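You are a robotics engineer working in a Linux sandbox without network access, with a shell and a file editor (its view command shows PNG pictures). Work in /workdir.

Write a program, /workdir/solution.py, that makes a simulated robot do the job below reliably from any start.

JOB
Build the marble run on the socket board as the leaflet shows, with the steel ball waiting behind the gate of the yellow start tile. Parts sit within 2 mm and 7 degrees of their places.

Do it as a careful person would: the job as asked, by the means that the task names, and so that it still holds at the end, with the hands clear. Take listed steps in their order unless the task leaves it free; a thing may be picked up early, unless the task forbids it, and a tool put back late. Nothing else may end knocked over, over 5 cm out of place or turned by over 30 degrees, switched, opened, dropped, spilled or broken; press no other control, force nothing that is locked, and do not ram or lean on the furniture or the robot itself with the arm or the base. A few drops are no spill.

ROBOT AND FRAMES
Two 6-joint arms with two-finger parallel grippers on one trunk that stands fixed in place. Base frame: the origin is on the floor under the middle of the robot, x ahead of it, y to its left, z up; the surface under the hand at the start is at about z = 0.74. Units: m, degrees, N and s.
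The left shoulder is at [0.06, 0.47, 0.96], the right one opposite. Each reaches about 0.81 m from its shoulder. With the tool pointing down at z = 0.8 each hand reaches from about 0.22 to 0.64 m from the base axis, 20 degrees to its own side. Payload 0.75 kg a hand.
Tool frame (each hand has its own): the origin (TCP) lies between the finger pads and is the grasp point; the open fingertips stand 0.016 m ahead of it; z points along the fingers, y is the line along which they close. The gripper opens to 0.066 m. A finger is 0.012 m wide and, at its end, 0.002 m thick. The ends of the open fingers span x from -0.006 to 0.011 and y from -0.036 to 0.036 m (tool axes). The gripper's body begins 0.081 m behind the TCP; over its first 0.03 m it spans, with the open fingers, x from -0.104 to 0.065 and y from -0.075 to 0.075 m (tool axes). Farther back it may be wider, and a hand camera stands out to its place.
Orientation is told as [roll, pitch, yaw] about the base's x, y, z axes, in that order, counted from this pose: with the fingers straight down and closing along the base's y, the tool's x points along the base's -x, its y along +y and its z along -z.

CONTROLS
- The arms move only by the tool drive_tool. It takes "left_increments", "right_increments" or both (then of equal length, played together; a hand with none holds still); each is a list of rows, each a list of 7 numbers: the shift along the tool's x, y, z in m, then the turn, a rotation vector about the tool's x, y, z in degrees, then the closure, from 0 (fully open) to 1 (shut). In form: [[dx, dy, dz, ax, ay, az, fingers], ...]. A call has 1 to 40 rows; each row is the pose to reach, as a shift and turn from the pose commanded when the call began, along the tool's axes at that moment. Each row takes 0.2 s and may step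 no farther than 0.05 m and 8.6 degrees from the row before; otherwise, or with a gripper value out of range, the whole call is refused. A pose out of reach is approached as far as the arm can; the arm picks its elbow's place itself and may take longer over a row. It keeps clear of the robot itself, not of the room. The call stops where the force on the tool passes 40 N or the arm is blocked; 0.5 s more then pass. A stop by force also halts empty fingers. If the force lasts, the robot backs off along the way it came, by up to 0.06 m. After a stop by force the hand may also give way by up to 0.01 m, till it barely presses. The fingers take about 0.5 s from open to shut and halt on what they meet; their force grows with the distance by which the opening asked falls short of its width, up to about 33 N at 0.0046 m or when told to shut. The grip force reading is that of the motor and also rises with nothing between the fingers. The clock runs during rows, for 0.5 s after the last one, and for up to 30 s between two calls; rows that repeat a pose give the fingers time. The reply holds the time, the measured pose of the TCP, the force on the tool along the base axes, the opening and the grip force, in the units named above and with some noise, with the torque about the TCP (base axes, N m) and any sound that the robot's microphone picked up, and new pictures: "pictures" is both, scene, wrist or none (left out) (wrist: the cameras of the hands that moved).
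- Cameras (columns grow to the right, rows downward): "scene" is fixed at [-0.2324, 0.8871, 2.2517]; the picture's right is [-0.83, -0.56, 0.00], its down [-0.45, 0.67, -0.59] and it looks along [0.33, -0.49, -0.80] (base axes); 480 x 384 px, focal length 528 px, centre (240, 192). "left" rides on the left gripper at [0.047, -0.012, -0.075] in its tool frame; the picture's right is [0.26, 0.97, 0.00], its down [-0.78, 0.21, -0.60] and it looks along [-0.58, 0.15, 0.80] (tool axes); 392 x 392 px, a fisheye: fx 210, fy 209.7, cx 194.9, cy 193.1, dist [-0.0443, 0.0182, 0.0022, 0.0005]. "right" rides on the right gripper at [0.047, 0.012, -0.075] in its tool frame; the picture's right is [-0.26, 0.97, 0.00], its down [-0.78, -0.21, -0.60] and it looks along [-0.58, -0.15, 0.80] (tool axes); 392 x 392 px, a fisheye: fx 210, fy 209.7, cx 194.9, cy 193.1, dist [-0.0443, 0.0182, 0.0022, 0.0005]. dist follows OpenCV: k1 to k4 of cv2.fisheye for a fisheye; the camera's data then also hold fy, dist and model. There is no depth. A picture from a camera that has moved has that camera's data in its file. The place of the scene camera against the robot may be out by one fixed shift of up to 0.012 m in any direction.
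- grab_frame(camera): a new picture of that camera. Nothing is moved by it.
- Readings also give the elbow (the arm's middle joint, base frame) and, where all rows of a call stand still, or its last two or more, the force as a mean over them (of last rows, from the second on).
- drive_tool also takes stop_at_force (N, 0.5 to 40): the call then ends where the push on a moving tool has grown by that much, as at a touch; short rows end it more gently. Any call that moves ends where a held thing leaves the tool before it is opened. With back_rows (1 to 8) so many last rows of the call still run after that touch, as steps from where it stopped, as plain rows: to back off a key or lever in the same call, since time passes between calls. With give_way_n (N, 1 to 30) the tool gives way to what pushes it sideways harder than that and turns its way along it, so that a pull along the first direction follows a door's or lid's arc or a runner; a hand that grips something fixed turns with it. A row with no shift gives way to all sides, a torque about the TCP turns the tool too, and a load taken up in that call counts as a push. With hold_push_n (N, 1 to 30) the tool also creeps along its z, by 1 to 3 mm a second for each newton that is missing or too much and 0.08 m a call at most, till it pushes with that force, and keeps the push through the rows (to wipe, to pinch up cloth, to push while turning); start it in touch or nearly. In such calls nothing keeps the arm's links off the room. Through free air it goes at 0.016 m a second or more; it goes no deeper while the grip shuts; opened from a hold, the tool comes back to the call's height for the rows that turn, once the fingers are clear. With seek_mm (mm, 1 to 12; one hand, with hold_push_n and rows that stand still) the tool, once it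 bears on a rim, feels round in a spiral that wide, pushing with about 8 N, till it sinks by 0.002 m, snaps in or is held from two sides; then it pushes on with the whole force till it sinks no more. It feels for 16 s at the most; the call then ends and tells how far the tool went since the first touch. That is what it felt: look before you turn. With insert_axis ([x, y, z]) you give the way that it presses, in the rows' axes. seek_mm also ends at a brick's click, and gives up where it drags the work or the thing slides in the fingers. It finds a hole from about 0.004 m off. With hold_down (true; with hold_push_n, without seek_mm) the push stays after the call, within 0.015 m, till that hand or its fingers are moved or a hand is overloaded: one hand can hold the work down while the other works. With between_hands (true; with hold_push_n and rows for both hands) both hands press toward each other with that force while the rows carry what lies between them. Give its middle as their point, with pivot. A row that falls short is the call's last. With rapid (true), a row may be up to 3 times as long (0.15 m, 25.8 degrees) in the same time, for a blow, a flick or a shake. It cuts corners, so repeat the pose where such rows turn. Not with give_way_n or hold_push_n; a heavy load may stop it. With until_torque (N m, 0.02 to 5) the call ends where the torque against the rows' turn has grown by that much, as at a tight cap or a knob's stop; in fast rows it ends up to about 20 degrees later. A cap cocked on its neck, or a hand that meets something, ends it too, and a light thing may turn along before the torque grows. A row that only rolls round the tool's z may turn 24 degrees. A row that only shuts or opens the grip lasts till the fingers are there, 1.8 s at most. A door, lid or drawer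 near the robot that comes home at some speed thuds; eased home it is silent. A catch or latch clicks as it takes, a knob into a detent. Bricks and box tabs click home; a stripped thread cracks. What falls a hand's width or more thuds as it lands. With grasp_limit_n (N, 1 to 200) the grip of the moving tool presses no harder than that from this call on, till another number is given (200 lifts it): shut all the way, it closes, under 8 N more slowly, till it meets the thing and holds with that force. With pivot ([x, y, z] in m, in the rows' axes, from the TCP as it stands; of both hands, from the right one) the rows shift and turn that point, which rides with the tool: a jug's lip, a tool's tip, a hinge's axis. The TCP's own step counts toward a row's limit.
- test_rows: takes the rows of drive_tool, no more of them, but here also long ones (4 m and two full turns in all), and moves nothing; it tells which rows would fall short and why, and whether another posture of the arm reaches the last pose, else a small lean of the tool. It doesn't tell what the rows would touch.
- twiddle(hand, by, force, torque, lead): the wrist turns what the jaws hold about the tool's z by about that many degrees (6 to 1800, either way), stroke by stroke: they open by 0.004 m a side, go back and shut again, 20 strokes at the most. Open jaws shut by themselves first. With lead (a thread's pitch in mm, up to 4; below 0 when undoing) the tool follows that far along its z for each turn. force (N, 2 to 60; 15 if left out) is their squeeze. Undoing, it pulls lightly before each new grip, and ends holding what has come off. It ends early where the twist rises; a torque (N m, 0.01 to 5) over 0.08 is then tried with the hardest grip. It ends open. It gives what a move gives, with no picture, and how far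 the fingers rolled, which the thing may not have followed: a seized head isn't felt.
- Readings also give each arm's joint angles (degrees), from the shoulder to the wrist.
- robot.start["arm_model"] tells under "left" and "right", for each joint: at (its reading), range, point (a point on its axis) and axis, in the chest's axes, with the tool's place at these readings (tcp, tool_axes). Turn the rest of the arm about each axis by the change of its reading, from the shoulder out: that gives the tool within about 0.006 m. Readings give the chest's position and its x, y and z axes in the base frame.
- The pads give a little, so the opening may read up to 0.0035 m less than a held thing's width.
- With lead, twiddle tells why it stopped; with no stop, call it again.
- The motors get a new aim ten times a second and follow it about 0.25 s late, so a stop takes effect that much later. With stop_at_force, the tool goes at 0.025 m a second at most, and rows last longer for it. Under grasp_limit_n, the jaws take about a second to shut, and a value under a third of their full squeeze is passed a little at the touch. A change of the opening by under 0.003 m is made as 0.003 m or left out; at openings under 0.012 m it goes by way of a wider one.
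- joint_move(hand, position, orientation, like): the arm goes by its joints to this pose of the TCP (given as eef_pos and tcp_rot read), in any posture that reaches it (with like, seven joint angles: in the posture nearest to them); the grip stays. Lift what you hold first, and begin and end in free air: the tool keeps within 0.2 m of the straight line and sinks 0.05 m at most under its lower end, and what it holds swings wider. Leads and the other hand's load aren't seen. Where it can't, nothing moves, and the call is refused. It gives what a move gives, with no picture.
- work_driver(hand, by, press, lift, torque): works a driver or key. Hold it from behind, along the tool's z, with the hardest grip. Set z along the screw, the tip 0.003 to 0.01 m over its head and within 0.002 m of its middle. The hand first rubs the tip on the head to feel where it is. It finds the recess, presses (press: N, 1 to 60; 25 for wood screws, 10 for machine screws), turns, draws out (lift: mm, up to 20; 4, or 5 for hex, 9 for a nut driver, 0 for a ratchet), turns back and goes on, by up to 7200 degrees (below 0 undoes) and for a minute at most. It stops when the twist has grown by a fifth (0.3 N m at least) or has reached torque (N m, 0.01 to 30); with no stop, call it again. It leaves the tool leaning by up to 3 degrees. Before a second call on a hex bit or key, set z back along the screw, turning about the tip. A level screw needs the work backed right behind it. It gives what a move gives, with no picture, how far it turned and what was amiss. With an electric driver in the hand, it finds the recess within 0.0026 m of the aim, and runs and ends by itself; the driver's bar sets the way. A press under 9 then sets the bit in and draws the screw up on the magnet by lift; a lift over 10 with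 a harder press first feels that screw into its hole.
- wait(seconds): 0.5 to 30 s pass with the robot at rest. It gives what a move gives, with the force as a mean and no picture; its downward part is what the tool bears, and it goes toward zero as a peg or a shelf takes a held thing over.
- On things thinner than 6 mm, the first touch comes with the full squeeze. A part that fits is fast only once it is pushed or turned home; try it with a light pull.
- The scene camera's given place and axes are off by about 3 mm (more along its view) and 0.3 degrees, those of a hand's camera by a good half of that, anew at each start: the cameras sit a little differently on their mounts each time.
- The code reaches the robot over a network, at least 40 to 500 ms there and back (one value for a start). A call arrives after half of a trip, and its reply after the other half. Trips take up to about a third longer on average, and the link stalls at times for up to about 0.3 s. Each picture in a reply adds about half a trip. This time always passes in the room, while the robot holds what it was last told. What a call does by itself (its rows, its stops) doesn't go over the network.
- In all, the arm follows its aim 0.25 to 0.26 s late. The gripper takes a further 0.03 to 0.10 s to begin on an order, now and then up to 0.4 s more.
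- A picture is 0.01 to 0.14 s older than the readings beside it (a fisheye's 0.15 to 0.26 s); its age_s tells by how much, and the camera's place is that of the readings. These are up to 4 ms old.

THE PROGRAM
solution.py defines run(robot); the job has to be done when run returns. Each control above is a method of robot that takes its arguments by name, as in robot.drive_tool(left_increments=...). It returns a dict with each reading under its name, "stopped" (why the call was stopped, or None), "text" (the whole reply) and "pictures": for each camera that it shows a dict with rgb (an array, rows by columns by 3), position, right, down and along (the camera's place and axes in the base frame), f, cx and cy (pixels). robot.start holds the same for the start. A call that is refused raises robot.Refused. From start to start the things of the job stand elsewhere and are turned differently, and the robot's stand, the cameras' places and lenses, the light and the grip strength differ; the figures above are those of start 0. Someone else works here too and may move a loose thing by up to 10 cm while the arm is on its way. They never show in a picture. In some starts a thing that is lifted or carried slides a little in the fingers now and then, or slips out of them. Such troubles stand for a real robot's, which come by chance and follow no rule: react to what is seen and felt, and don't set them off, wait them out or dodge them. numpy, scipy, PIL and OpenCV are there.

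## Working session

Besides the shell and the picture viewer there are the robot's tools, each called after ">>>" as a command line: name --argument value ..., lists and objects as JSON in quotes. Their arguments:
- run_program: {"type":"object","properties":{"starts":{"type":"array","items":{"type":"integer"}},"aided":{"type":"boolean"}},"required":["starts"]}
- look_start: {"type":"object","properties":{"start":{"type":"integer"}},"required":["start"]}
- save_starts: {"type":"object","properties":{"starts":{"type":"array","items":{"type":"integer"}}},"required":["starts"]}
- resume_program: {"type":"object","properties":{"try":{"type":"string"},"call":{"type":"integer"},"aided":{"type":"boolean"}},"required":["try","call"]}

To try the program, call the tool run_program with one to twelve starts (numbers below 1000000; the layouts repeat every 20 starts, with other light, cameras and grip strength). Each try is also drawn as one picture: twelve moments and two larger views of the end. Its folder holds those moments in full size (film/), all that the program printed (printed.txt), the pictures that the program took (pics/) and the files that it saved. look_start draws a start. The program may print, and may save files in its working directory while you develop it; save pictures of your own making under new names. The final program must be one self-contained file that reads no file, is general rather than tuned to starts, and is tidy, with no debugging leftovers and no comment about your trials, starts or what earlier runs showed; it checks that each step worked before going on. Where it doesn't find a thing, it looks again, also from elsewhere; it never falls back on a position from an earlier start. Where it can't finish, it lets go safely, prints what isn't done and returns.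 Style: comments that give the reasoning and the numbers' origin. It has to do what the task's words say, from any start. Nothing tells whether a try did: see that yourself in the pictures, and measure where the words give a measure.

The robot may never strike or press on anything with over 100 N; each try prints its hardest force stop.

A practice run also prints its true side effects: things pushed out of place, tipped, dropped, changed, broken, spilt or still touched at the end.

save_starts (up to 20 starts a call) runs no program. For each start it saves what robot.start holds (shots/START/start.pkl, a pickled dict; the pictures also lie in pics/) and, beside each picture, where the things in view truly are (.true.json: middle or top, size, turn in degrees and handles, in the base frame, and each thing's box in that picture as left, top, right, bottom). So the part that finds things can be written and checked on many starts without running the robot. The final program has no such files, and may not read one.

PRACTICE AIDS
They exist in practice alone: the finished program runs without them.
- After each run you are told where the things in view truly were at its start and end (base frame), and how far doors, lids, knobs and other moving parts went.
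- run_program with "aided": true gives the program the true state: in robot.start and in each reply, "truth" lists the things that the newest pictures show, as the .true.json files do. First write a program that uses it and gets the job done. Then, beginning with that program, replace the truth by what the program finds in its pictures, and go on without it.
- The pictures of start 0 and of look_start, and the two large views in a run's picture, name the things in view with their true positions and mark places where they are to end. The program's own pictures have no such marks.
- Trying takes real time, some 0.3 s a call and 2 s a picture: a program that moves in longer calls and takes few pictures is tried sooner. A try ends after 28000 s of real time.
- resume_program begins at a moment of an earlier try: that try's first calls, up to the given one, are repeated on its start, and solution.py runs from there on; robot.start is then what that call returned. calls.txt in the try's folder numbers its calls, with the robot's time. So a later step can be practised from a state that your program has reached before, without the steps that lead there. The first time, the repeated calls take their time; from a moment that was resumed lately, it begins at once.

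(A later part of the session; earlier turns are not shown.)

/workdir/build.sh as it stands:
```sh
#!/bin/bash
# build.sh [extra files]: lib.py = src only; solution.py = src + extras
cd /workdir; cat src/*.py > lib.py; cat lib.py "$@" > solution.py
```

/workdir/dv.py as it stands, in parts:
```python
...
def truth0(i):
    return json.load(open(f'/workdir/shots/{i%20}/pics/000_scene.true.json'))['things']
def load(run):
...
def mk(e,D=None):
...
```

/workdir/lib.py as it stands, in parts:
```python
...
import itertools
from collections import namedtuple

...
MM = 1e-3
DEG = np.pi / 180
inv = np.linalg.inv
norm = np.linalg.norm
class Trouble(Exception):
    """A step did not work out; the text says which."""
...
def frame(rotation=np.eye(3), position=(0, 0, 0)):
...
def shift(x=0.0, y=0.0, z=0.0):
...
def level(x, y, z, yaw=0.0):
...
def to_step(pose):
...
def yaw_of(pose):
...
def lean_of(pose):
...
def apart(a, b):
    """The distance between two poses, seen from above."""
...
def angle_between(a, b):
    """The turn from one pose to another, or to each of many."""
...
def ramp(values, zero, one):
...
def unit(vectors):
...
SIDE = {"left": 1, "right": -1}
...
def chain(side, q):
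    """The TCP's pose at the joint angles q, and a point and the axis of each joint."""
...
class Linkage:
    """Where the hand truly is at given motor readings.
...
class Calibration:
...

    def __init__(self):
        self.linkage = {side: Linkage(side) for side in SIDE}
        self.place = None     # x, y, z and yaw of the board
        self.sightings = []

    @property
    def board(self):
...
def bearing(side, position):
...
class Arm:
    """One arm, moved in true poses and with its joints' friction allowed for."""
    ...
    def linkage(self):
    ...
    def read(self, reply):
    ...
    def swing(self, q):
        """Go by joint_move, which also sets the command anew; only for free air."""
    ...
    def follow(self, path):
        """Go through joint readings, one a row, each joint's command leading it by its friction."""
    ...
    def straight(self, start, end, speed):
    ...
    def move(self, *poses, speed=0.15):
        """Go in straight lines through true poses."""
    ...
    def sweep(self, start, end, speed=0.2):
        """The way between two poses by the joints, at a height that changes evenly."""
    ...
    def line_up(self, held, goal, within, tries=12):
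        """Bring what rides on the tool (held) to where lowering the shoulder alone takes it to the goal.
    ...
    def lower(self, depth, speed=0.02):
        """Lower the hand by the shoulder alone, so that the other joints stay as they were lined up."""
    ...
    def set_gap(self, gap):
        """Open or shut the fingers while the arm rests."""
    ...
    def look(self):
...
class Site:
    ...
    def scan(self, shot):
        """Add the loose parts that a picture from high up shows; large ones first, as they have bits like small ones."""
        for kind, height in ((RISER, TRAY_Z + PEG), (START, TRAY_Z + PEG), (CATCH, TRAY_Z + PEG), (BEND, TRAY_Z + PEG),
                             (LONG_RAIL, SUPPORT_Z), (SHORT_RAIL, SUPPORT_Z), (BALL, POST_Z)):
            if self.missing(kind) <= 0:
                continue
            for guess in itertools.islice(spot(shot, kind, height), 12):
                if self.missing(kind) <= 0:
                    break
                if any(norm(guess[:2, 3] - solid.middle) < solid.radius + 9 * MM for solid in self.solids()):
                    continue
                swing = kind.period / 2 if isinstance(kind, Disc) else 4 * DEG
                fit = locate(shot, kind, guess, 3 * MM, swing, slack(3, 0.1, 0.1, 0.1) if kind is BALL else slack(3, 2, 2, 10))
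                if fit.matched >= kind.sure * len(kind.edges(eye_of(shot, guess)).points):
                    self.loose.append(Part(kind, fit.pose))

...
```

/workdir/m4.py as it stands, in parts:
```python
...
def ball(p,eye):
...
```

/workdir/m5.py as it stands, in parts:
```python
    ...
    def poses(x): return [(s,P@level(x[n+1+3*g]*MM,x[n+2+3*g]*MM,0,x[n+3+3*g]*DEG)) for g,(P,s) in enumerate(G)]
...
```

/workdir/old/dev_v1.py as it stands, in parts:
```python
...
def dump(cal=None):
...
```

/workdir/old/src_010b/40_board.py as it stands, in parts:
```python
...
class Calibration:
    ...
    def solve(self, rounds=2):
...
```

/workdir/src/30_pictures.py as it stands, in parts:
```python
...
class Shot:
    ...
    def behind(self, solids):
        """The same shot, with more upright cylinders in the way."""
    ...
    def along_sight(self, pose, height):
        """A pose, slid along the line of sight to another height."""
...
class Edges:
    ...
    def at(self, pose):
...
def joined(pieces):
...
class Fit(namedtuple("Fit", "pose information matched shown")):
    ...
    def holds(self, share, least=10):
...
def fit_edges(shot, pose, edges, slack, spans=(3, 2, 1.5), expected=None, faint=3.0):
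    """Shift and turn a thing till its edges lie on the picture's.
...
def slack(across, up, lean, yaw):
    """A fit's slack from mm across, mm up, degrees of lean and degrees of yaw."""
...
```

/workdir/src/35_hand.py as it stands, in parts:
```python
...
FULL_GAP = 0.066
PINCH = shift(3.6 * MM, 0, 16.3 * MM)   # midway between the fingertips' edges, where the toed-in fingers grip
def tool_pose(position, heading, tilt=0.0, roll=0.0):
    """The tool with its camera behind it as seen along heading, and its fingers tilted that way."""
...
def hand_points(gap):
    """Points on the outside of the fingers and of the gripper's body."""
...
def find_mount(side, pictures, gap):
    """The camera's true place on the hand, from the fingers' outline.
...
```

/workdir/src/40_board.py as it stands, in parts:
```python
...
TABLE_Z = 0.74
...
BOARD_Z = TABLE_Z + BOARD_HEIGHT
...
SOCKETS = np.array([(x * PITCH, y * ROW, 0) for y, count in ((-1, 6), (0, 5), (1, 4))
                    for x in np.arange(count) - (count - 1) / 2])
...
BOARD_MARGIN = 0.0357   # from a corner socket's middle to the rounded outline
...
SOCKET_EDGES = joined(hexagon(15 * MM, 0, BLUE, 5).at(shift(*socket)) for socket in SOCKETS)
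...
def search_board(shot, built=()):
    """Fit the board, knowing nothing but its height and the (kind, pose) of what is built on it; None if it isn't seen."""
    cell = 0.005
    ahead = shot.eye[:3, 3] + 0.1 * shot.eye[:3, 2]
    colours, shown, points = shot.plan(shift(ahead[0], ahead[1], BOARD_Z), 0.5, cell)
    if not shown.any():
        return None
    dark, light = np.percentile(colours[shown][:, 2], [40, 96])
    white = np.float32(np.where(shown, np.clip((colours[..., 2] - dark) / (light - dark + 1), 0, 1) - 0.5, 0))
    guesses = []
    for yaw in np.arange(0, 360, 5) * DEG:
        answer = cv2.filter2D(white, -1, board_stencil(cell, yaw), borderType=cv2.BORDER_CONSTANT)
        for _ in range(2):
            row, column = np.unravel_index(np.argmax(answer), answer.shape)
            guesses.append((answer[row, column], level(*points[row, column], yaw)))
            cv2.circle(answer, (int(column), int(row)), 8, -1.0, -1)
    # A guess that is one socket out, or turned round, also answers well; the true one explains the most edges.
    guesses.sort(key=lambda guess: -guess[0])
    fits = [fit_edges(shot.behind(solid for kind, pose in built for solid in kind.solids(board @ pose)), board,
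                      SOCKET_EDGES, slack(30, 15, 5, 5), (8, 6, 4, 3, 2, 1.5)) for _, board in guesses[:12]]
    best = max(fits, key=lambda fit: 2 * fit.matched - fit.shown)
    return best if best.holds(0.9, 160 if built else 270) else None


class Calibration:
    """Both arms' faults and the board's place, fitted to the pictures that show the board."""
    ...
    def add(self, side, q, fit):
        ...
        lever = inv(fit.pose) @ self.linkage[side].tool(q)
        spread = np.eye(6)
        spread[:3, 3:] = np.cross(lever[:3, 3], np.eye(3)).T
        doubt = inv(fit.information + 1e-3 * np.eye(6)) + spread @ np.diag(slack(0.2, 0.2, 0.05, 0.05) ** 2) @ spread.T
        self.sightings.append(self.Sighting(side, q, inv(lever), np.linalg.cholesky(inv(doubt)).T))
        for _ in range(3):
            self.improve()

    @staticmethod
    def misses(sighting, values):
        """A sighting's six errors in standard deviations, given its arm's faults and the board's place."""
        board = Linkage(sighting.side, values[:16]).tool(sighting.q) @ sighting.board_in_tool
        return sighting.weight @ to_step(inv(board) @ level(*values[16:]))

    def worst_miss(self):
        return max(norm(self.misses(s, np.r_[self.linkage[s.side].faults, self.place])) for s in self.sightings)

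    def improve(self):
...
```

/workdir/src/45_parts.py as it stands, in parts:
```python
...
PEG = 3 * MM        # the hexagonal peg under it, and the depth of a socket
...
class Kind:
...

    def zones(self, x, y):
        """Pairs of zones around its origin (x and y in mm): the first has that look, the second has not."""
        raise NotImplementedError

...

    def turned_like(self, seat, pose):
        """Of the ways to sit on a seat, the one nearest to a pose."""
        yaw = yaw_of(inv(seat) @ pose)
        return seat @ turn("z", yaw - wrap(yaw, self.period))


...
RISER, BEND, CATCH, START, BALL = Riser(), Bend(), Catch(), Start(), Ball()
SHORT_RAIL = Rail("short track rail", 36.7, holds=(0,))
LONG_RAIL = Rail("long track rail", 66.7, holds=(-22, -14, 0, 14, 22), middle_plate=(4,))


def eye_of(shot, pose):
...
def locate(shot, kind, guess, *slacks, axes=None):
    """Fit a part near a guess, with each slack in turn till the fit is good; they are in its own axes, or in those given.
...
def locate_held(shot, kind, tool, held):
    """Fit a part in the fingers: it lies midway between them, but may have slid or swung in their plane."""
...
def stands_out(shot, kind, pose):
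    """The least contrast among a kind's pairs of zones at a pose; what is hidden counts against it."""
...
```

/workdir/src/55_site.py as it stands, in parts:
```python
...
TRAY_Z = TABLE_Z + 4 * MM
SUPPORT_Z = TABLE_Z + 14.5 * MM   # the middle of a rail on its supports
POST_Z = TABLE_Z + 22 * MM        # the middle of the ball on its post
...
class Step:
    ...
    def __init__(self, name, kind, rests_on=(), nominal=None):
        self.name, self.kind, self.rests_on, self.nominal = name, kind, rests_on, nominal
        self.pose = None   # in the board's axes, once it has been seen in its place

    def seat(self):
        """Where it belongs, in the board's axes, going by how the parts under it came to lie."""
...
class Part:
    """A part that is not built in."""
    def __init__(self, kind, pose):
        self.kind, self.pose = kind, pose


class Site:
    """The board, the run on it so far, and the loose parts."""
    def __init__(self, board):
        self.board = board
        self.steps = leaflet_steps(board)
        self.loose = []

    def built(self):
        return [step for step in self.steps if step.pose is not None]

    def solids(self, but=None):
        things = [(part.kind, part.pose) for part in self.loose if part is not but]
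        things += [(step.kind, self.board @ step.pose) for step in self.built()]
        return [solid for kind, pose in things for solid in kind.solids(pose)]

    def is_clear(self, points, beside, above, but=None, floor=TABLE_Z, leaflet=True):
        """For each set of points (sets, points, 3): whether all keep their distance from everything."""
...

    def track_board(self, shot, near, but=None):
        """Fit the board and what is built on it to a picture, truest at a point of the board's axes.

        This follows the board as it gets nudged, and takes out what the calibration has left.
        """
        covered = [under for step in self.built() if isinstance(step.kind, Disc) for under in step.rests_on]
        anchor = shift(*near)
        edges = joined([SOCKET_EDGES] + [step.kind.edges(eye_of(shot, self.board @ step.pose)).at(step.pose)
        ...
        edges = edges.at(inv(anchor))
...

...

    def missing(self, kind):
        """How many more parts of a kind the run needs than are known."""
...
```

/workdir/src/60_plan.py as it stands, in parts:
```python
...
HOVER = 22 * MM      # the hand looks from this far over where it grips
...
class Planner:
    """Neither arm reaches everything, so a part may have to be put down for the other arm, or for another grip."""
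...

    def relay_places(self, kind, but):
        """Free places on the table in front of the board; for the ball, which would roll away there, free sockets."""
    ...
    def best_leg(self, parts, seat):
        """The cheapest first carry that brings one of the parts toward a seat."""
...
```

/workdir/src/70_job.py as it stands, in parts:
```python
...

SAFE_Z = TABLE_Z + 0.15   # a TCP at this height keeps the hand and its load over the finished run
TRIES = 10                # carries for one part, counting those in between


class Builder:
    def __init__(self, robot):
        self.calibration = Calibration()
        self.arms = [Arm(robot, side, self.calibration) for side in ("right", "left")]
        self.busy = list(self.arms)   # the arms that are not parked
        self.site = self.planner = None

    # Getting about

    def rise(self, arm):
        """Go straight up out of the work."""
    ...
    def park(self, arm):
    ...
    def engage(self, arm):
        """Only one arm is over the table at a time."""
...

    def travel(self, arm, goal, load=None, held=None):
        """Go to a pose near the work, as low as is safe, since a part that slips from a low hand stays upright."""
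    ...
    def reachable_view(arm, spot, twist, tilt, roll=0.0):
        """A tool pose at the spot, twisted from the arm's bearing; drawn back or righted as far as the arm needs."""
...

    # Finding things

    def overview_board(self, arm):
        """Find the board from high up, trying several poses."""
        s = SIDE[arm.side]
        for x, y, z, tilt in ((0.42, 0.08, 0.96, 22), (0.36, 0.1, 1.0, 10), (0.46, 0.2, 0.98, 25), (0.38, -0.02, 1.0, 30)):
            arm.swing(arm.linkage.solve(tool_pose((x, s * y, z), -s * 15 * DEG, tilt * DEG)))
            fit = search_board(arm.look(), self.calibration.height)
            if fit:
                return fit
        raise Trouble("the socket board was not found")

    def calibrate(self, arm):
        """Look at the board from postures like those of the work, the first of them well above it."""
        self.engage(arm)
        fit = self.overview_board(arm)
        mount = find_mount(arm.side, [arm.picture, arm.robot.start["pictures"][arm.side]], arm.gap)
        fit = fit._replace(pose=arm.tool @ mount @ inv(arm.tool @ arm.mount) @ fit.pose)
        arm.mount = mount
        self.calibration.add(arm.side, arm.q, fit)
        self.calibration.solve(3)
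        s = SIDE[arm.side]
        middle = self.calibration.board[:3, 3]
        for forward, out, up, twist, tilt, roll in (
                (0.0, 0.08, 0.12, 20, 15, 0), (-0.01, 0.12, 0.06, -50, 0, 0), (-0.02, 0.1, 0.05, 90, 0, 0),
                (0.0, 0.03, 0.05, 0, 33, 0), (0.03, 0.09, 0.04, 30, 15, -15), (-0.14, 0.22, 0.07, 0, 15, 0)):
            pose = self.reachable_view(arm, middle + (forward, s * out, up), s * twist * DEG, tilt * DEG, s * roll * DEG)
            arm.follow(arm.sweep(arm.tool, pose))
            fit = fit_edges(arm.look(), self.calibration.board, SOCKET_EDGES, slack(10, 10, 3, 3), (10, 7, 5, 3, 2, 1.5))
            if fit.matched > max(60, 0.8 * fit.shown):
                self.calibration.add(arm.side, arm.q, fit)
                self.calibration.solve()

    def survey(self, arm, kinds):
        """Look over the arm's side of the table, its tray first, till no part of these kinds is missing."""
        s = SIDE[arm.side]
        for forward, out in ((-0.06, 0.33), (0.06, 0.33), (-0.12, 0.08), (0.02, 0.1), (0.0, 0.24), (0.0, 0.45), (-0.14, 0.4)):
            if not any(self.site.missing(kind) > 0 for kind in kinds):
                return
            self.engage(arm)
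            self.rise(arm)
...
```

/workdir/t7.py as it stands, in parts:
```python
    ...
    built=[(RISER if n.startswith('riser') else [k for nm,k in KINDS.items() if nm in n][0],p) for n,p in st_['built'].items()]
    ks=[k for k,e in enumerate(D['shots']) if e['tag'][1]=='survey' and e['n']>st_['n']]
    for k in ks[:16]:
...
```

```bash
cd /workdir; python3 - <<'E'
def sub(path, a, b):
    s=open(path).read(); assert s.count(a)==1,(path,a,s.count(a)); open(path,'w').write(s.replace(a,b))
def between_(path, a, b, new):
    s=open(path).read(); i=s.index(a); j=s.index(b,i) if b else len(s); open(path,'w').write(s[:i]+new+s[j:])
B='src/40_board.py'
sub(B,'''    best = max(fits, key=lambda fit: 2 * fit.matched - fit.shown)
    return best if best.holds(0.9, 160 if built else 270) else None
''','''    # The leaflet's drawings of the board fit as well as the board does, but they stand upright.
    fits = [fit for fit in fits if lean_of(fit.pose) < 20 * DEG and fit.holds(0.9, 160 if built else 270)]
    return max(fits, key=lambda fit: 2 * fit.matched - fit.shown, default=None)
''')
S='src/55_site.py'
sub(S,'''        self.pose = None   # in the board's axes, once it has been seen in its place
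''','''        self.pose = None   # in the board's axes, once it has been seen in its place
        self.tries = 0     # parts that have been brought to its seat
''')
sub(S,'''    def solids(self, but=None):
        things = [(part.kind, part.pose) for part in self.loose if part is not but]
        things += [(step.kind, self.board @ step.pose) for step in self.built()]
''','''    def next_step(self):
        return next((step for step in self.steps if step.pose is None), None)

    def carried_by(self, step):
        return [other for other in self.built() if step in other.rests_on]

    def solids(self, but=None):
        """Everything but the board, less one part or step."""
        things = [(part.kind, part.pose) for part in self.loose if part is not but]
        things += [(step.kind, self.board @ step.pose) for step in self.built() if step is not but]
''')
sub(S,'''        self.loose = []
''','''        self.loose = []
        self.ball_on_post = True
''')
between_(S,"    def track_board(",'    def missing(','''    def track_board(self, shot, near=(0, 0, 0)):
        """Fit the board and its towers' tops to a picture, truest at a point of the board's axes.

        This follows the board as it gets nudged, and takes out what the calibration has left.
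        """
        tops = [step for step in self.built() if isinstance(step.kind, Disc)
                and not any(isinstance(other.kind, Disc) for other in self.carried_by(step))]
        anchor = shift(*near)
        edges = joined([SOCKET_EDGES] + [step.kind.edges(eye_of(shot, self.board @ step.pose)).at(step.pose) for step in tops])
        edges = edges.at(inv(anchor))
        guess = self.board @ anchor
        fit = fit_edges(shot.behind(self.solids()), level(*guess[:3, 3], yaw_of(guess)),
                        edges[norm(edges.points, axis=1) < 0.17], slack(3, 0.7, 0.15, 0.7), (6, 4, 3, 2, 1.5))
        if fit.shown >= 20:
            if not fit.holds(0.55):
                raise Trouble("the board is not where it was")
            self.board = fit.pose @ inv(anchor)
        return fit

    def track_seat(self, shot, step):
        """A step's seat as a picture shows it; the play in a tower's sockets lets its tile turn by some degrees at a touch."""
        self.track_board(shot, step.seat()[:3, 3])
        for tile in step.rests_on:
            if isinstance(tile.kind, Tile):
                fit = locate(shot.behind(self.solids(but=tile)), tile.kind, self.board @ tile.pose, slack(1, 0.1, 0.1, 2.5))
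                if fit.holds(0.75, 20):
                    moved = inv(self.board @ tile.pose) @ fit.pose
                    tile.pose = tile.pose @ level(*moved[:2, 3], 0, yaw_of(moved))
        return self.board @ step.seat()

    def is_over_board(self, pose):
        return norm(carry(self.board, SOCKETS)[:, :2] - pose[:2, 3], axis=1).min() < BOARD_MARGIN

    def scan(self, shot):
        """Add the loose parts that a picture from high up shows; large ones first, as they have bits like small ones."""
        ball_z = POST_Z if self.ball_on_post else (TABLE_Z + TRAY_Z) / 2 + BALL.stands
        for kind, height in ((RISER, TRAY_Z + PEG), (START, TRAY_Z + PEG), (CATCH, TRAY_Z + PEG), (BEND, TRAY_Z + PEG),
                             (LONG_RAIL, SUPPORT_Z - 2 * MM), (SHORT_RAIL, SUPPORT_Z - 2 * MM), (BALL, ball_z)):
            if self.missing(kind) <= 0:
                continue
            for guess in itertools.islice(spot(shot.behind(self.solids()), kind, height), 15):
                pose = self.identify(shot, kind, guess)
                if pose is not None and self.missing(kind) > 0:
                    self.loose.append(Part(kind, pose))

    def identify(self, shot, kind, guess):
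        """The pose of a part that isn't known yet, near a guess; None if there is no such part."""
        on_board = shot.along_sight(guess, BOARD_Z - PEG / 2 + kind.stands)
        if self.is_over_board(on_board):
            guess = on_board
        if any(norm(guess[:2, 3] - solid.middle) < solid.radius + 9 * MM for solid in self.solids()):
            return None
        yaw = 60 if isinstance(kind, Disc) else 2
        fit = locate(shot.behind(self.solids()), kind, guess, slack(3, 3, 1.5, yaw), slack(4, 6, 10, yaw))
        # On the tray the rails lie close together, and half of the long one is much like a short one.
        if isinstance(kind, Rail) and guess is not on_board and stands_out(shot, kind, fit.pose) < 0.2:
            return None
        whole = len(kind.edges(eye_of(shot, fit.pose)).points)
        return fit.pose if fit.holds(kind.sure, (kind.sure - 0.1) * whole) else None

''')
PL='src/60_plan.py'
sub(PL,'''    def relay_places(''','''    def view(self, kind, pose, rather_not=None):
        """An arm and a pose of its tool from which a part is seen well: over one of its grips."""
        raised = shift(z=HOVER) @ pose
        options = []
        for arm in self.arms:
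            tools, costs = raised @ kind.grips, self.costs(arm, kind, raised)
            if rather_not is not None:
                costs = costs + 20 * ramp(angle_between(rather_not, tools), 30 * DEG, 0)
            options.append((costs.min(), arm, tools[np.argmin(costs)]))
        cost, arm, tool = min(options, key=lambda option: option[0])
        if not np.isfinite(cost):
            raise Trouble(f"no arm can look at the {kind.name}")
        return arm, tool

    def relay_places(''')
J='src/70_job.py'
between_(J,"SAFE_Z =","    # Getting about",'''SAFE_Z = TABLE_Z + 0.15   # a TCP at this height keeps the hand and its load over the finished run
MOST_CARRIES = 70         # the 16 parts take up to about 26, counting those to places in between
MOST_TROUBLES = 14


class Builder:
    def __init__(self, robot):
        self.calibration = Calibration()
        self.arms = [Arm(robot, side, self.calibration) for side in ("right", "left")]
        self.busy = list(self.arms)   # the arms that are not parked
        self.site = self.planner = None
        self.load = None              # the part in the fingers

''')
between_(J,"    def travel(","    @staticmethod\n    def reachable_view",'''    def travel(self, arm, goal):
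        """Go to a pose near the work, as low as is safe, since a part that slips from a low hand stays upright."""
        self.engage(arm)
        points, load = hand_points(arm.gap), self.load
        if load:
            points = np.r_[points, carry(load.held, load.kind.hull)]
        start = arm.tool
        for height in np.arange(min(start[2, 3], goal[2, 3]), SAFE_Z + 0.05, 0.01):
            up, over = (shift(z=max(0, height - pose[2, 3])) @ pose for pose in (start, goal))
            path = arm.sweep(up, over, 0.15 if load else 0.25)
            tools = np.array([arm.linkage.tool(q) for q in path])
            # On the way the joints trail their commands by up to a centimetre.
            if self.site.is_clear(carry(tools, points), 15 * MM, 11 * MM, load, TRAY_Z, leaflet=False).all():
                break
        rising = arm.straight(start, up, 0.1) if up[2, 3] > start[2, 3] else []
        sinking = arm.straight(over, goal, 0.1) if over[2, 3] > goal[2, 3] else []
        arm.follow(rising + rising[-1:] + path + path[-1:] + sinking)

''')
between_(J,"    # Finding things",None,'''    # Finding things

    def find_board(self, arm, built=()):
        """Find the board from high up, trying several poses."""
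        self.engage(arm)
        self.rise(arm)
        s = SIDE[arm.side]
        for x, y, z, tilt in ((0.42, 0.08, 0.96, 22), (0.36, 0.1, 1.0, 10), (0.46, 0.2, 0.98, 25), (0.38, -0.02, 1.0, 30)):
            arm.swing(arm.linkage.solve(tool_pose((x, s * y, z), -s * 15 * DEG, tilt * DEG)))
            fit = search_board(arm.look(), built)
            if fit:
                return fit
        raise Trouble("the socket board was not found")

    def calibrate(self, arm):
        """Look at the board from postures like those of the work, the first of them well above it."""
        fit = self.find_board(arm)
        mount = find_mount(arm.side, [arm.picture, arm.robot.start["pictures"][arm.side]], arm.gap)
        fit = fit._replace(pose=arm.tool @ mount @ inv(arm.tool @ arm.mount) @ fit.pose)
        arm.mount = mount
        s, missed = SIDE[arm.side], 0
        self.note_board(arm, fit)
        middle = self.calibration.board[:3, 3]
        for forward, out, up, twist, tilt, roll in (
                (0.0, 0.08, 0.12, 20, 15, 0), (-0.01, 0.12, 0.06, -50, 0, 0), (-0.02, 0.1, 0.05, 90, 0, 0),
                (0.0, 0.03, 0.05, 0, 33, 0), (0.03, 0.09, 0.04, 30, 15, -15), (-0.14, 0.22, 0.07, 0, 15, 0)):
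            pose = self.reachable_view(arm, middle + (forward, s * out, up), s * twist * DEG, tilt * DEG, s * roll * DEG)
            arm.follow(arm.sweep(arm.tool, pose))
            fit = fit_edges(arm.look(), self.calibration.board, SOCKET_EDGES, slack(10, 10, 3, 3), (10, 7, 5, 3, 2, 1.5))
            if fit.holds(0.8, 60):
                self.note_board(arm, fit)
            elif (missed := missed + 1) > 1:
                raise Trouble("the board is not where it was")

    def note_board(self, arm, fit):
        self.calibration.add(arm.side, arm.q, fit)
        # Six errors of one standard deviation each come to 2.5.
        if self.calibration.worst_miss() > 10:
            raise Trouble("the board has moved between two pictures")

    def survey_views(self, arm):
        """Yield pictures of the arm's side of the table, its tray first."""
        s = SIDE[arm.side]
        for forward, out in ((-0.06, 0.33), (0.06, 0.33), (0.02, 0.1), (-0.12, 0.1), (0.0, 0.24), (0.0, 0.45), (-0.14, 0.4)):
            self.engage(arm)
            self.rise(arm)
            spot = np.array([self.site.board[0, 3] + forward, s * out, BOARD_Z + 0.15])
            arm.follow(arm.sweep(arm.tool, self.reachable_view(arm, spot, -bearing(arm.side, spot), 10 * DEG)))
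            yield arm.look()

    def find(self, kind):
        """The loose parts of a kind.  The arm on whose side they are laid out looks first, and at all of its tray."""
        site = self.site
        if site.missing(kind) > 0:
            neighbours = [other for other in KINDS if (other is RISER) == (kind is RISER)]
            views = itertools.chain(*map(self.survey_views, self.arms[::-1] if kind is RISER else self.arms))
            for number, shot in enumerate(views):
                site.scan(shot)
                if all(site.missing(other) <= 0 for other in (neighbours if number < 1 else [kind])):
                    break
        parts = [part for part in site.loose if part.kind is kind]
        if not parts:
            raise Trouble(f"no {kind.name} was found")
        # One that lies on the board or close by would be in the way.
        return [part for part in parts if apart(part.pose, site.board) < 0.19] or parts

    def sight(self, shot, kind, guess, but, *slacks):
        """A part's pose near a guess, or None if the picture doesn't show it there."""
        fit = locate(shot.behind(self.site.solids(but)), kind, guess, *slacks)
        return fit.pose if fit.holds(0.7) else None

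    def sight_load(self, arm, shot):
        """See how the part sits in the fingers now."""
        part = self.load
        if not part.kind.fills(arm.gap):
            raise Trouble(f"the {part.kind.name} has slipped out")
        fit = locate_held(shot, part.kind, arm.tool, part.held)
        if fit.holds(0.58):
            part.held = inv(arm.tool) @ fit.pose
        elif part.kind is not BALL:   # which can't be far from where the fingers took it
            raise Trouble(f"the {part.kind.name} is not seen in the fingers")
        part.pose = arm.tool @ part.held

    # Carrying one part

    def approach(self, parts, step):
        """Hover over a part as last seen from there, and return the plan for it."""
        looked = None
        for _ in range(5):
            leg = self.planner.best_leg(parts, self.site.board @ step.seat())
            part, arm, kind = leg.part, leg.arm, leg.part.kind
            hover = shift(z=HOVER) @ part.pose @ leg.grip
            if looked is arm and apart(hover, arm.tool) < 12 * MM and angle_between(hover, arm.tool) < 12 * DEG:
                return leg
            arm.closure = 1 - kind.opening / FULL_GAP
            self.travel(arm, hover)
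            yaw = 10 if isinstance(kind, Disc) else 3
            pose = self.sight(arm.look(), kind, part.pose, part, slack(3, 1.5, 2, yaw), slack(5, 5, 10, 2 * yaw))
            if pose is None:
                raise Trouble(f"the {kind.name} is no longer where it was seen")
            part.pose, parts, looked = pose, [part], arm
        raise Trouble(f"the {kind.name} does not stay put")

    def pick(self, leg):
        """Take the part and lift it."""
        part, arm, kind = leg.part, leg.arm, leg.part.kind
        grip = part.pose @ leg.grip
        # Just over the part the fingers are centred, so that neither comes down on it.
        entry = shift(z=11 * MM) @ grip
        arm.move(entry, speed=0.06)
        if np.abs(to_step(inv(entry @ PINCH) @ arm.tool @ PINCH)[:2]).max() > 1.3 * MM:
            arm.line_up(PINCH, entry @ PINCH, (1.0 * MM, 3 * DEG, 3 * DEG), tries=5)
        arm.move(grip, speed=0.04)
        for _ in range(2):
            high = (arm.tool @ PINCH - grip @ PINCH)[2, 3]
            if abs(high) > 1.0 * MM:
                arm.lower(high)
        if (arm.tool @ PINCH - grip @ PINCH)[2, 3] > 3 * MM:
            raise Trouble(f"the fingers do not get down beside the {kind.name}")
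        part.held, part.taken_at = inv(arm.tool) @ part.pose, arm.tool
        self.site.ball_on_post &= kind is not BALL
        arm.set_gap(0)
        if not kind.fills(arm.gap):
            raise Trouble(f"the fingers missed the {kind.name}")
        self.load = part
        arm.move(shift(z=HOVER) @ arm.tool, speed=0.06)
        self.sight_load(arm, arm.look())

    def put_down(self, leg):
        """Leave the part at a place in between; there a millimetre more or less doesn't matter."""
        part, arm = leg.part, leg.arm
        self.travel(arm, shift(z=HOVER) @ leg.goal @ inv(part.held))
        self.sight_load(arm, arm.look())
        arm.move(shift(z=2.5 * MM) @ leg.goal @ inv(part.held), speed=0.04)
        arm.lower((arm.tool @ part.held - leg.goal)[2, 3] - 0.5 * MM)
        part.pose = level(*(arm.tool @ part.held)[:2, 3], leg.goal[2, 3], yaw_of(arm.tool @ part.held))
        self.let_go(arm)

    def insert(self, leg, step):
        """Line the part up over its seat and let it drop in.

        Pushed down in the fingers, a part goes in only if it is right to half a millimetre, and
        may shove the loose board; let go just over its seat, it finds its way from 2 mm off.
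        """
        part, arm, kind, site = leg.part, leg.arm, leg.part.kind, self.site
        way = inv(site.board @ step.seat()) @ leg.goal
        step.tries += 1
        self.travel(arm, shift(z=HOVER) @ leg.goal @ inv(part.held))
        for attempt in range(9):
            shot = arm.look()
            self.sight_load(arm, shot)
            goal = shift(z=kind.drop) @ site.track_seat(shot, step) @ way
            if kind is BALL:
                goal = kind.turned_like(goal, part.pose)
            miss = to_step(inv(goal) @ part.pose)
            errors = np.array([norm(miss[:2]), norm(miss[3:5]), abs(miss[5])])
            high = (part.pose - goal)[2, 3]
            if high < 1.5 * MM and np.all(errors < (1.7 + 0.3 * attempt) * kind.within):
                self.let_go(arm)
                return
            clear = shift(z=kind.guided - kind.drop + 3 * MM) @ goal
            if part.pose[2, 3] < clear[2, 3] - 1.5 * MM:
                arm.lower((part.pose - clear)[2, 3])
            if high > 10 * MM or norm(miss[:2]) > 3 * MM or norm(miss[3:]) > 4 * DEG:
                arm.move(clear @ inv(part.held), speed=0.05)
            arm.line_up(part.held, goal, kind.within)
            arm.lower((arm.tool @ part.held - goal)[2, 3])
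        raise Trouble(f"the {kind.name} does not line up with its seat")

    def let_go(self, arm):
        arm.set_gap(self.load.kind.opening)
        self.load = None
        arm.move(shift(z=HOVER) @ arm.tool, speed=0.05)

    def check(self, arm, step):
        """Look at a step's seat, and count the step as built if its part sits there; one that lies askew is loose."""
        site, kind = self.site, step.kind
        shot = arm.look()
        step.pose = None
        seat = site.track_seat(shot, step)
        near, far = (5, 60) if isinstance(kind, Disc) else (1.5, 4)
        pose = self.sight(shot, kind, seat, None, slack(1.5, 1.5, 2, near), slack(4, 4, 10, far))
        if pose is None or (pose - seat)[2, 3] < -6 * MM:   # that is the riser under it
            return None
        seat = kind.turned_like(seat, pose)
        miss = to_step(inv(seat) @ pose)
        if kind.sits(miss):
            step.pose = inv(site.board) @ seat @ level(miss[0], miss[1], 0, miss[5])
        return pose

    def carry(self, step):
        """Take a part to a step's seat, or on its way there."""
        leg = self.approach(self.find(step.kind), step)
        self.pick(leg)
        if not leg.final:
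            self.put_down(leg)
            return
        self.insert(leg, step)
        self.site.loose.remove(leg.part)
        self.check(leg.arm, step)
        if step.pose is None:
            self.examine(step, leg.arm.tool)

    # Putting things right

    def examine(self, step, last_view=None):
        """Check a step from close by, and from a second side before giving it up."""
        for _ in range(2 if last_view is None else 1):
            arm, last_view = self.planner.view(step.kind, self.site.board @ step.seat(), last_view)
            arm.closure = 1 - step.kind.opening / FULL_GAP
            self.travel(arm, last_view)
            pose = self.check(arm, step)
            if step.pose is not None:
                return
        if pose is not None:
            print(f"{step.name}: it lies askew")
            self.site.loose.append(Part(step.kind, pose))

    def inspect(self):
        """Check each part that has none on it, from the top down, and the seat that a part was last brought to."""
        for step in reversed(self.site.steps):
            if step.tries and all(under.pose is not None for under in step.rests_on) and not self.site.carried_by(step):
                self.examine(step)

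    def free_hands(self):
        """Put what is still held back where it was taken, open the fingers and get clear."""
        for arm in self.busy:
            if self.load and self.load.kind.fills(arm.gap):
                try:
                    arm.move(shift(z=HOVER / 2) @ arm.tool, speed=0.05)
                    self.travel(arm, shift(z=HOVER) @ self.load.taken_at)
                    arm.move(shift(z=2 * MM) @ self.load.taken_at, speed=0.03)
                except Trouble as trouble:
                    print(f"Putting the {self.load.kind.name} back: {trouble}")
            self.load = None
            arm.set_gap(min(FULL_GAP, arm.gap + 10 * MM))
            self.rise(arm)

    def recover(self):
        """Whatever went wrong, anything may have moved: find the board, check the run, and forget the loose parts."""
        site = self.site
        self.free_hands()
        site.loose.clear()
        board = self.find_board(self.busy[0], [(step.kind, step.pose) for step in site.built()]).pose
        site.board = level(*board[:2, 3], self.calibration.board[2, 3], yaw_of(board))
        site.track_board(self.busy[0].shot())
        site.scan(self.busy[0].shot())
        self.inspect()

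    # The whole job

    def prepare(self):
        self.calibration.__init__()
        for arm in self.arms:
            self.calibrate(arm)
        self.site = Site(self.calibration.board)
        self.planner = Planner(self.site, self.arms)

    def build(self):
        troubles, troubled = 0, False
        for _ in range(MOST_CARRIES):
            try:
                if self.site is None:
                    self.prepare()
                elif troubled:
                    self.recover()
                troubled = False
                if self.site.next_step():
                    self.carry(self.site.next_step())
                if not self.site.next_step():
                    self.inspect()
                if not self.site.next_step():
                    return
            except Trouble as trouble:
                print(f"Trouble: {trouble}")
                troubles, troubled = troubles + 1, True
                if troubles == MOST_TROUBLES:
                    return

    def finish(self):
        self.free_hands()
        for arm in list(self.busy):
            self.park(arm)


def run(robot):
    builder = Builder(robot)
    builder.build()
    builder.finish()
    if builder.site is None:
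        print("Not done: nothing is built")
    elif builder.site.next_step():
        print("Not done: " + "; ".join(step.name for step in builder.site.steps if step.pose is None))
''')
sub(S,'''        self.kind, self.pose = kind, pose
''','''        self.kind, self.pose = kind, pose
        self.held = self.taken_at = None   # in the fingers: its pose in the tool's axes, and where the tool took it
''')
P='src/45_parts.py'
sub(P,'''    def turned_like(self, seat, pose):
        """Of the ways''','''    def fills(self, gap):
        """Whether fingers shut to this gap hold it; the pads give up to 3.5 mm."""
        return -4.5 * MM < gap - self.width < 2 * MM

    def sits(self, miss):
        """Whether it is in its place when seen this step off it; the bounds are less than its peg is high and wide."""
        return norm(miss[:2]) < 1.5 * MM and abs(miss[2]) < 1.8 * MM and norm(miss[3:5]) < 2.5 * DEG and abs(miss[5]) < 5 * DEG

    def turned_like(self, seat, pose):
        """Of the ways''')
sub(P,'''    def zones(self, x, y):
        """Each half''','''    def sits(self, miss):
        """An end that has missed its pocket lies 3 mm too high or more."""
        return np.abs(miss[:2]).max() < 1.4 * MM and abs(miss[2]) + abs(miss[4]) * self.half * MM < 2.5 * MM

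    def zones(self, x, y):
        """Each half''')
sub(P,'''    def turned_like(self, seat, pose):
        return frame(''','''    def sits(self, miss):
        return norm(miss[:3]) < 5 * MM

    def turned_like(self, seat, pose):
        return frame(''')
sub(P,'''middle_plate=(4,))
''','''middle_plate=(4,))
KINDS = RISER, START, CATCH, BEND, LONG_RAIL, SHORT_RAIL, BALL
''')
E
./build.sh; python3 -c "import lib"; grep -n "KINDS" *.py | grep -v "^lib\|^solution"
```

```text
ev.py:2:KINDS={k.name:k for k in (RISER,BEND,CATCH,START,SHORT_RAIL,LONG_RAIL,BALL)}
ev.py:35:            kind=KINDS[e['kind']]; P=e['fit'][0]; E=kind.edges(eye_of(s,P)); pts=carry(P,E.points); c=s.pixels(P[:3,3][None])[0]
t4.py:9:            s=mk(D['shots'][e['shot']]); kind=KINDS[e['kind']]
t6.py:8:        s=mk(D['shots'][e['shot']]); kind=KINDS[e['kind']]; s=s.behind(e['blocks'])
t7.py:14:    built=[(RISER if n.startswith('riser') else [k for nm,k in KINDS.items() if nm in n][0],p) for n,p in st_['built'].items()]
```

```bash
cd /workdir; cat > ed.py <<'E'
def sub(path, a, b):
    path='/workdir/'+path; s=open(path).read(); assert s.count(a)==1,(path,a,s.count(a)); open(path,'w').write(s.replace(a,b))
def span(path, a, b, new):
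    path='/workdir/'+path; s=open(path).read(); i=s.index(a); j=s.index(b,i) if b else len(s); open(path,'w').write(s[:i]+new+s[j:])
G,L,V,H,B,P,A,S,PL,J=['src/%s.py'%n for n in '10_geometry 20_linkage 30_pictures 35_hand 40_board 45_parts 50_arm 55_site 60_plan 70_job'.split()]
E
python3 - <<'E'
from ed import *
sub(J,'''            if kind is BALL:
                goal = kind.turned_like(goal, part.pose)
''','')
sub(J,'''        seat = site.track_seat(shot, step)
        near''','''        seat = site.track_seat(shot.behind(kind.solids(site.board @ step.seat())), step)
        near''')
sub(J,"        self.calibration.__init__()\n","        self.calibration.reset()\n")
sub(B,'''    def __init__(self):
        self.linkage = {side: Linkage(side) for side in SIDE}
''','''    def __init__(self):
        self.reset()

    def reset(self):
        self.linkage = {side: Linkage(side) for side in SIDE}
''')
sub(J,'''        site.track_board(self.busy[0].shot())
        site.scan(self.busy[0].shot())
        self.inspect()
''','''        overview = self.busy[0].shot()
        site.track_board(overview)
        self.inspect()
        site.scan(overview)
''')
sub(J,"        self.site.ball_on_post &= kind is not BALL\n","")
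sub(S,"        self.ball_on_post = True\n","")
sub(S,"        ball_z = POST_Z if self.ball_on_post else (TABLE_Z + TRAY_Z) / 2 + BALL.stands\n","")
sub(S,"(BALL, ball_z)","(BALL, POST_Z)")
span(J,"            yaw = 10 if isinstance(kind, Disc) else 3","            part.pose, parts, looked",'''            shot = arm.look()
            part.pose = self.sight_again(shot, part)
            if kind is BALL:
                self.range_ball(arm, shot, part)
''')
sub(J,"            part.pose, parts, looked = pose, [part], arm","            parts, looked = [part], arm")
sub(J,'''    def sight_load(''','''    def sight_again(self, shot, part):
        yaw = 10 if isinstance(part.kind, Disc) else 3
        pose = self.sight(shot, part.kind, part.pose, part, slack(3, 1.5, 2, yaw), slack(5, 5, 10, 2 * yaw))
        if pose is None:
            raise Trouble(f"the {part.kind.name} is no longer where it was seen")
        return pose

    def range_ball(self, arm, shot, ball):
        """The ball is too small to tell its height by its size; a second line of sight tells it to about 2 mm."""
        hover = arm.tool
        arm.move(shift(*25 * MM * unit(hover[:2, 0])) @ hover)
        second = arm.look()
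        seen = self.sight_again(second, ball)
        rise = min(np.arange(-25, 26) * MM, key=lambda rise: apart(
            shot.along_sight(ball.pose, ball.pose[2, 3] + rise), second.along_sight(seen, ball.pose[2, 3] + rise)))
        if abs(rise) > 5 * MM:
            ball.pose = shot.along_sight(ball.pose, max(ball.pose[2, 3] + rise, TABLE_Z + BALL.stands))
        arm.move(hover)

    def sight_load(''')
span(J,"    def build(self):",None,'''    def build(self):
        troubles, troubled = Counter(), False
        for _ in range(MOST_CARRIES):
            try:
                if self.site is None:
                    self.prepare()
                elif troubled:
                    self.recover()
                troubled = False
                if self.site.next_step():
                    self.carry(self.site.next_step())
                if not self.site.next_step():
                    self.inspect()
                if not self.site.next_step():
                    return
            except Trouble as trouble:
                print(f"Trouble: {trouble}")
                troubled = True
                key = str(trouble), self.site and self.site.next_step()
                troubles[key] += 1
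                if troubles[key] == MOST_REPEATS:
                    return

    def finish(self):
        """Leave the hands empty and clear of the table, and tell what is missing."""
        try:
            self.free_hands()
            for arm in list(self.busy):
                self.park(arm)
        except Trouble as trouble:
            print(f"The hands may not be clear: {trouble}")
        if self.site is None:
            print("Not done: nothing is built")
        elif self.site.next_step():
            print("Not done: " + "; ".join(step.name for step in self.site.steps if step.pose is None))


def run(robot):
    builder = Builder(robot)
    try:
        builder.build()
    finally:
        builder.finish()
''')
sub(J,"MOST_TROUBLES = 14\n","MOST_REPEATS = 4          # of the same trouble at the same step\n")
sub(G,"from collections import namedtuple","from collections import Counter, namedtuple")
E
cat > dev.py <<'E'


# ---- development harness
import pickle, time, traceback, base64, zlib
LOG=[]; SHOTS=[]; TAG=['','']; EV=[]; ROB=[None]; RESUME=[None]
np.set_printoptions(precision=1,suppress=True,linewidth=200)
def st(M): s=to_step(M); return np.r_[s[:3]/MM,s[3:]/DEG]
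class Logged:
    def __init__(s,r): s.r=r; s.start=r.start; s.Refused=r.Refused; s.clock=0; s.n=0
    def __getattr__(s,name):
        def f(**k):
            o=getattr(s.r,name)(**k); s.n+=1; s.clock=o.get('clock',s.clock)
            LOG.append((s.n,name,tuple(TAG),k,{a:b for a,b in o.items() if a not in('pictures',) and (a!='text' or o.get('stopped'))}))
            return o
        return f
def ev(what,**k): EV.append(dict(what=what,n=ROB[0].n,clock=ROB[0].clock,step=TAG[0],phase=TAG[1],shot=len(SHOTS)-1,**k))
_look=Arm.look
def look(self):
    shot=_look(self); p=self.picture
    SHOTS.append(dict(n=self.robot.n,tag=tuple(TAG),side=self.side,q=self.q.copy(),gap=self.gap,tool=self.tool,mount=self.mount,
        pic={k:v for k,v in p.items() if k!='rgb'},png=cv2.imencode('.png',np.asarray(p['rgb']))[1].tobytes()))
    return shot
Arm.look=look
_locate=locate
def locate(shot,kind,guess,*a,**k):
    f=_locate(shot,kind,guess,*a,**k); ev('locate',kind=kind.name,guess=guess,args=a,kw=k,fit=tuple(f),blocks=[tuple(b) for b in shot.blocks]); return f
def _wrap(cls,name,phase=False,rec=None):
    g=getattr(cls,name)
    def f(*a,**k):
        old=TAG[1]
        if phase: TAG[1]=name
        if name=='carry': TAG[0]=a[1].name; ev('state',**_full(a[0]))
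        if name=='recover': TAG[0]='recover%d'%ROB[0].n
        n0=ROB[0].n
        try:
            r=g(*a,**k)
            if rec: ev(name,n0=n0,**rec(r,*a,**k))
            return r
        except Trouble as t:
            if not hasattr(t,'seen'): t.seen=1; ev('trouble',text=str(t))
            raise
        finally: TAG[1]=old
    setattr(cls,name,f)
def _state(s): return dict(board=s.board.copy(),built={x.name:x.pose for x in s.built()},loose=[(p.kind.name,p.pose.copy()) for p in s.loose])
def _full(b): return dict(_state(b.site),faults={s:l.faults for s,l in b.calibration.linkage.items()},place=b.calibration.place,
    mounts={a.side:a.mount for a in b.arms},closure={a.side:a.closure for a in b.arms},busy=[a.side for a in b.busy],tries={x.name:x.tries for x in b.site.steps})
_wrap(Builder,'carry')
for _n in ('calibrate','put_down','recover','insert','examine','free_hands','find_board','inspect'): _wrap(Builder,_n,True)
_wrap(Builder,'find',True)
_wrap(Site,'scan',True,lambda r,s,shot:_state(s))
_wrap(Site,'track_seat',True,lambda r,s,shot,step:dict(seat=r))
_wrap(Builder,'approach',True,lambda r,*a:dict(cost=r.cost,side=r.arm.side,grip=r.grip,goal=r.goal,final=r.final,pose=r.part.pose))
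_wrap(Builder,'pick',True,lambda r,b,leg:dict(held=leg.part.held,grip=leg.grip,gap=leg.arm.gap))
_wrap(Builder,'range_ball',False,lambda r,b,arm,shot,ball:dict(pose=ball.pose))
def _miss(r,b,arm,step):
    if r is None: return dict(ok=False,miss=np.full(6,np.nan),name=step.name)
    return dict(ok=step.pose is not None,name=step.name,miss=st(inv(step.kind.turned_like(b.site.board@step.seat(),r))@r))
_wrap(Builder,'check',True,_miss)
_wrap(Site,'track_board',rec=lambda r,s,shot,near=None,**k:dict(fit=tuple(r),near=near,**_state(s)))
_wrap(Arm,'line_up',rec=lambda r,arm,held,goal,*a,**k:dict(ok=r,miss=st(inv(goal)@arm.tool@held)))
_wrap(Arm,'lower',rec=lambda r,arm,d,**k:dict(depth=d,tool=arm.tool))
_wrap(Arm,'set_gap',rec=lambda r,arm,g:dict(asked=g,gap=arm.gap,tool=arm.tool))
_wrap(Builder,'finish',rec=lambda r,b:_state(b.site) if b.site else {})
_prepare=Builder.prepare
def prepare(b):
    if RESUME[0] is None: return _prepare(b)
    R=pickle.loads(zlib.decompress(base64.b64decode(RESUME[0]))); kinds={k.name:k for k in KINDS}; N=np.array
    b.calibration.linkage={s:Linkage(s,N(f)) for s,f in R['faults'].items()}; b.calibration.place=N(R['place'])
    b.site=Site(b.calibration.board); b.site.board=N(R['board']); b.planner=Planner(b.site,b.arms)
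    for x in b.site.steps:
        if x.name in R['built']: x.pose=N(R['built'][x.name])
        x.tries=R['tries'].get(x.name,int(x.name in R['built']))
    b.site.loose=[Part(kinds[n],N(p)) for n,p in R['loose']]; b.busy=[a for a in b.arms if a.side in R['busy']]
    ROB[0].n=R['n']
    for a in b.arms: a.mount=N(R['mounts'][a.side]); a.closure=R['closure'][a.side]; a.swing(a.q)
Builder.prepare=prepare
_run=run
def run(robot):
    ROB[0]=Logged(robot)
    try: _run(ROB[0])
    except Exception: traceback.print_exc()
    finally:
        pickle.dump(dict(log=LOG,shots=SHOTS,ev=EV),open('log.pkl','wb')); print('clock %.0f calls %d shots %d'%(ROB[0].clock,ROB[0].n,len(SHOTS)))
E
cat > res.py <<'E'
# res.py RUN PATTERN [k]: write resume.py with the state at the k-th carry whose step matches
from ev import *
import base64, zlib
def plain(x):
    if isinstance(x,np.ndarray): return x.tolist()
    if isinstance(x,dict): return {k:plain(v) for k,v in x.items()}
    if isinstance(x,(list,tuple)): return [plain(v) for v in x]
    if isinstance(x,np.generic): return x.item()
    return x
D=load(sys.argv[1]); k=int(sys.argv[3]) if len(sys.argv)>3 else 0
S=[e for e in D['ev'] if e['what']=='state' and sys.argv[2] in e['step']]
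if S: R=S[k]
else:
    R=dict([e for e in D['ev'] if e['what']=='build_in'][-1]); C=Calibration(); last=None; R['mounts']={}
    for i,e in enumerate(D['shots']):
        if e['tag'][1]!='calibrate': continue
        side=e['side']; mount=R['mounts'][side]=[x['mount'] for x in D['shots'][i+1:] if x['side']==side][0]
        s=mk(e); s.eye=C.linkage[side].tool(e['q'])@mount
        f=search_board(s) if side!=last else fit_edges(s,C.board,SOCKET_EDGES,slack(10,10,3,3),(10,7,5,3,2,1.5)); last=side
        C.add(side,e['q'],f)
    R.update(faults={s:l.faults for s,l in C.linkage.items()},place=C.place,tries={},closure=dict(left=0,right=0),busy=[D['shots'][R['shot']]['side']],loose=[])
open('resume.py','w').write('RESUME[0]=%r\n'%base64.b64encode(zlib.compress(pickle.dumps(plain(R),2))).decode()); print('call',R['n'],R['step'])
E
sed -i "s/^KINDS={k.name/KN={k.name/; s/KINDS\[/KN[/g" ev.py t4.py t6.py; sed -i "s/KINDS.items/KN.items/" t7.py; sed -i "s/'survey'/'scan'/g" ev.py
./build.sh dev.py; python3 res.py 010_start25 zzz; sed -n '345,352p' runs/010_start25/calls.txt | cut -c1-150; ./build.sh dev.py resume.py
```

```text
call 353 the orange catch tile of tower 4
345 464.4 s drive_tool
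346 464.5 s grab_frame
347 466.0 s drive_tool
348 467.2 s drive_tool
349 468.7 s drive_tool
350 468.8 s grab_frame
351 469.9 s drive_tool
352 471.6 s drive_tool
```

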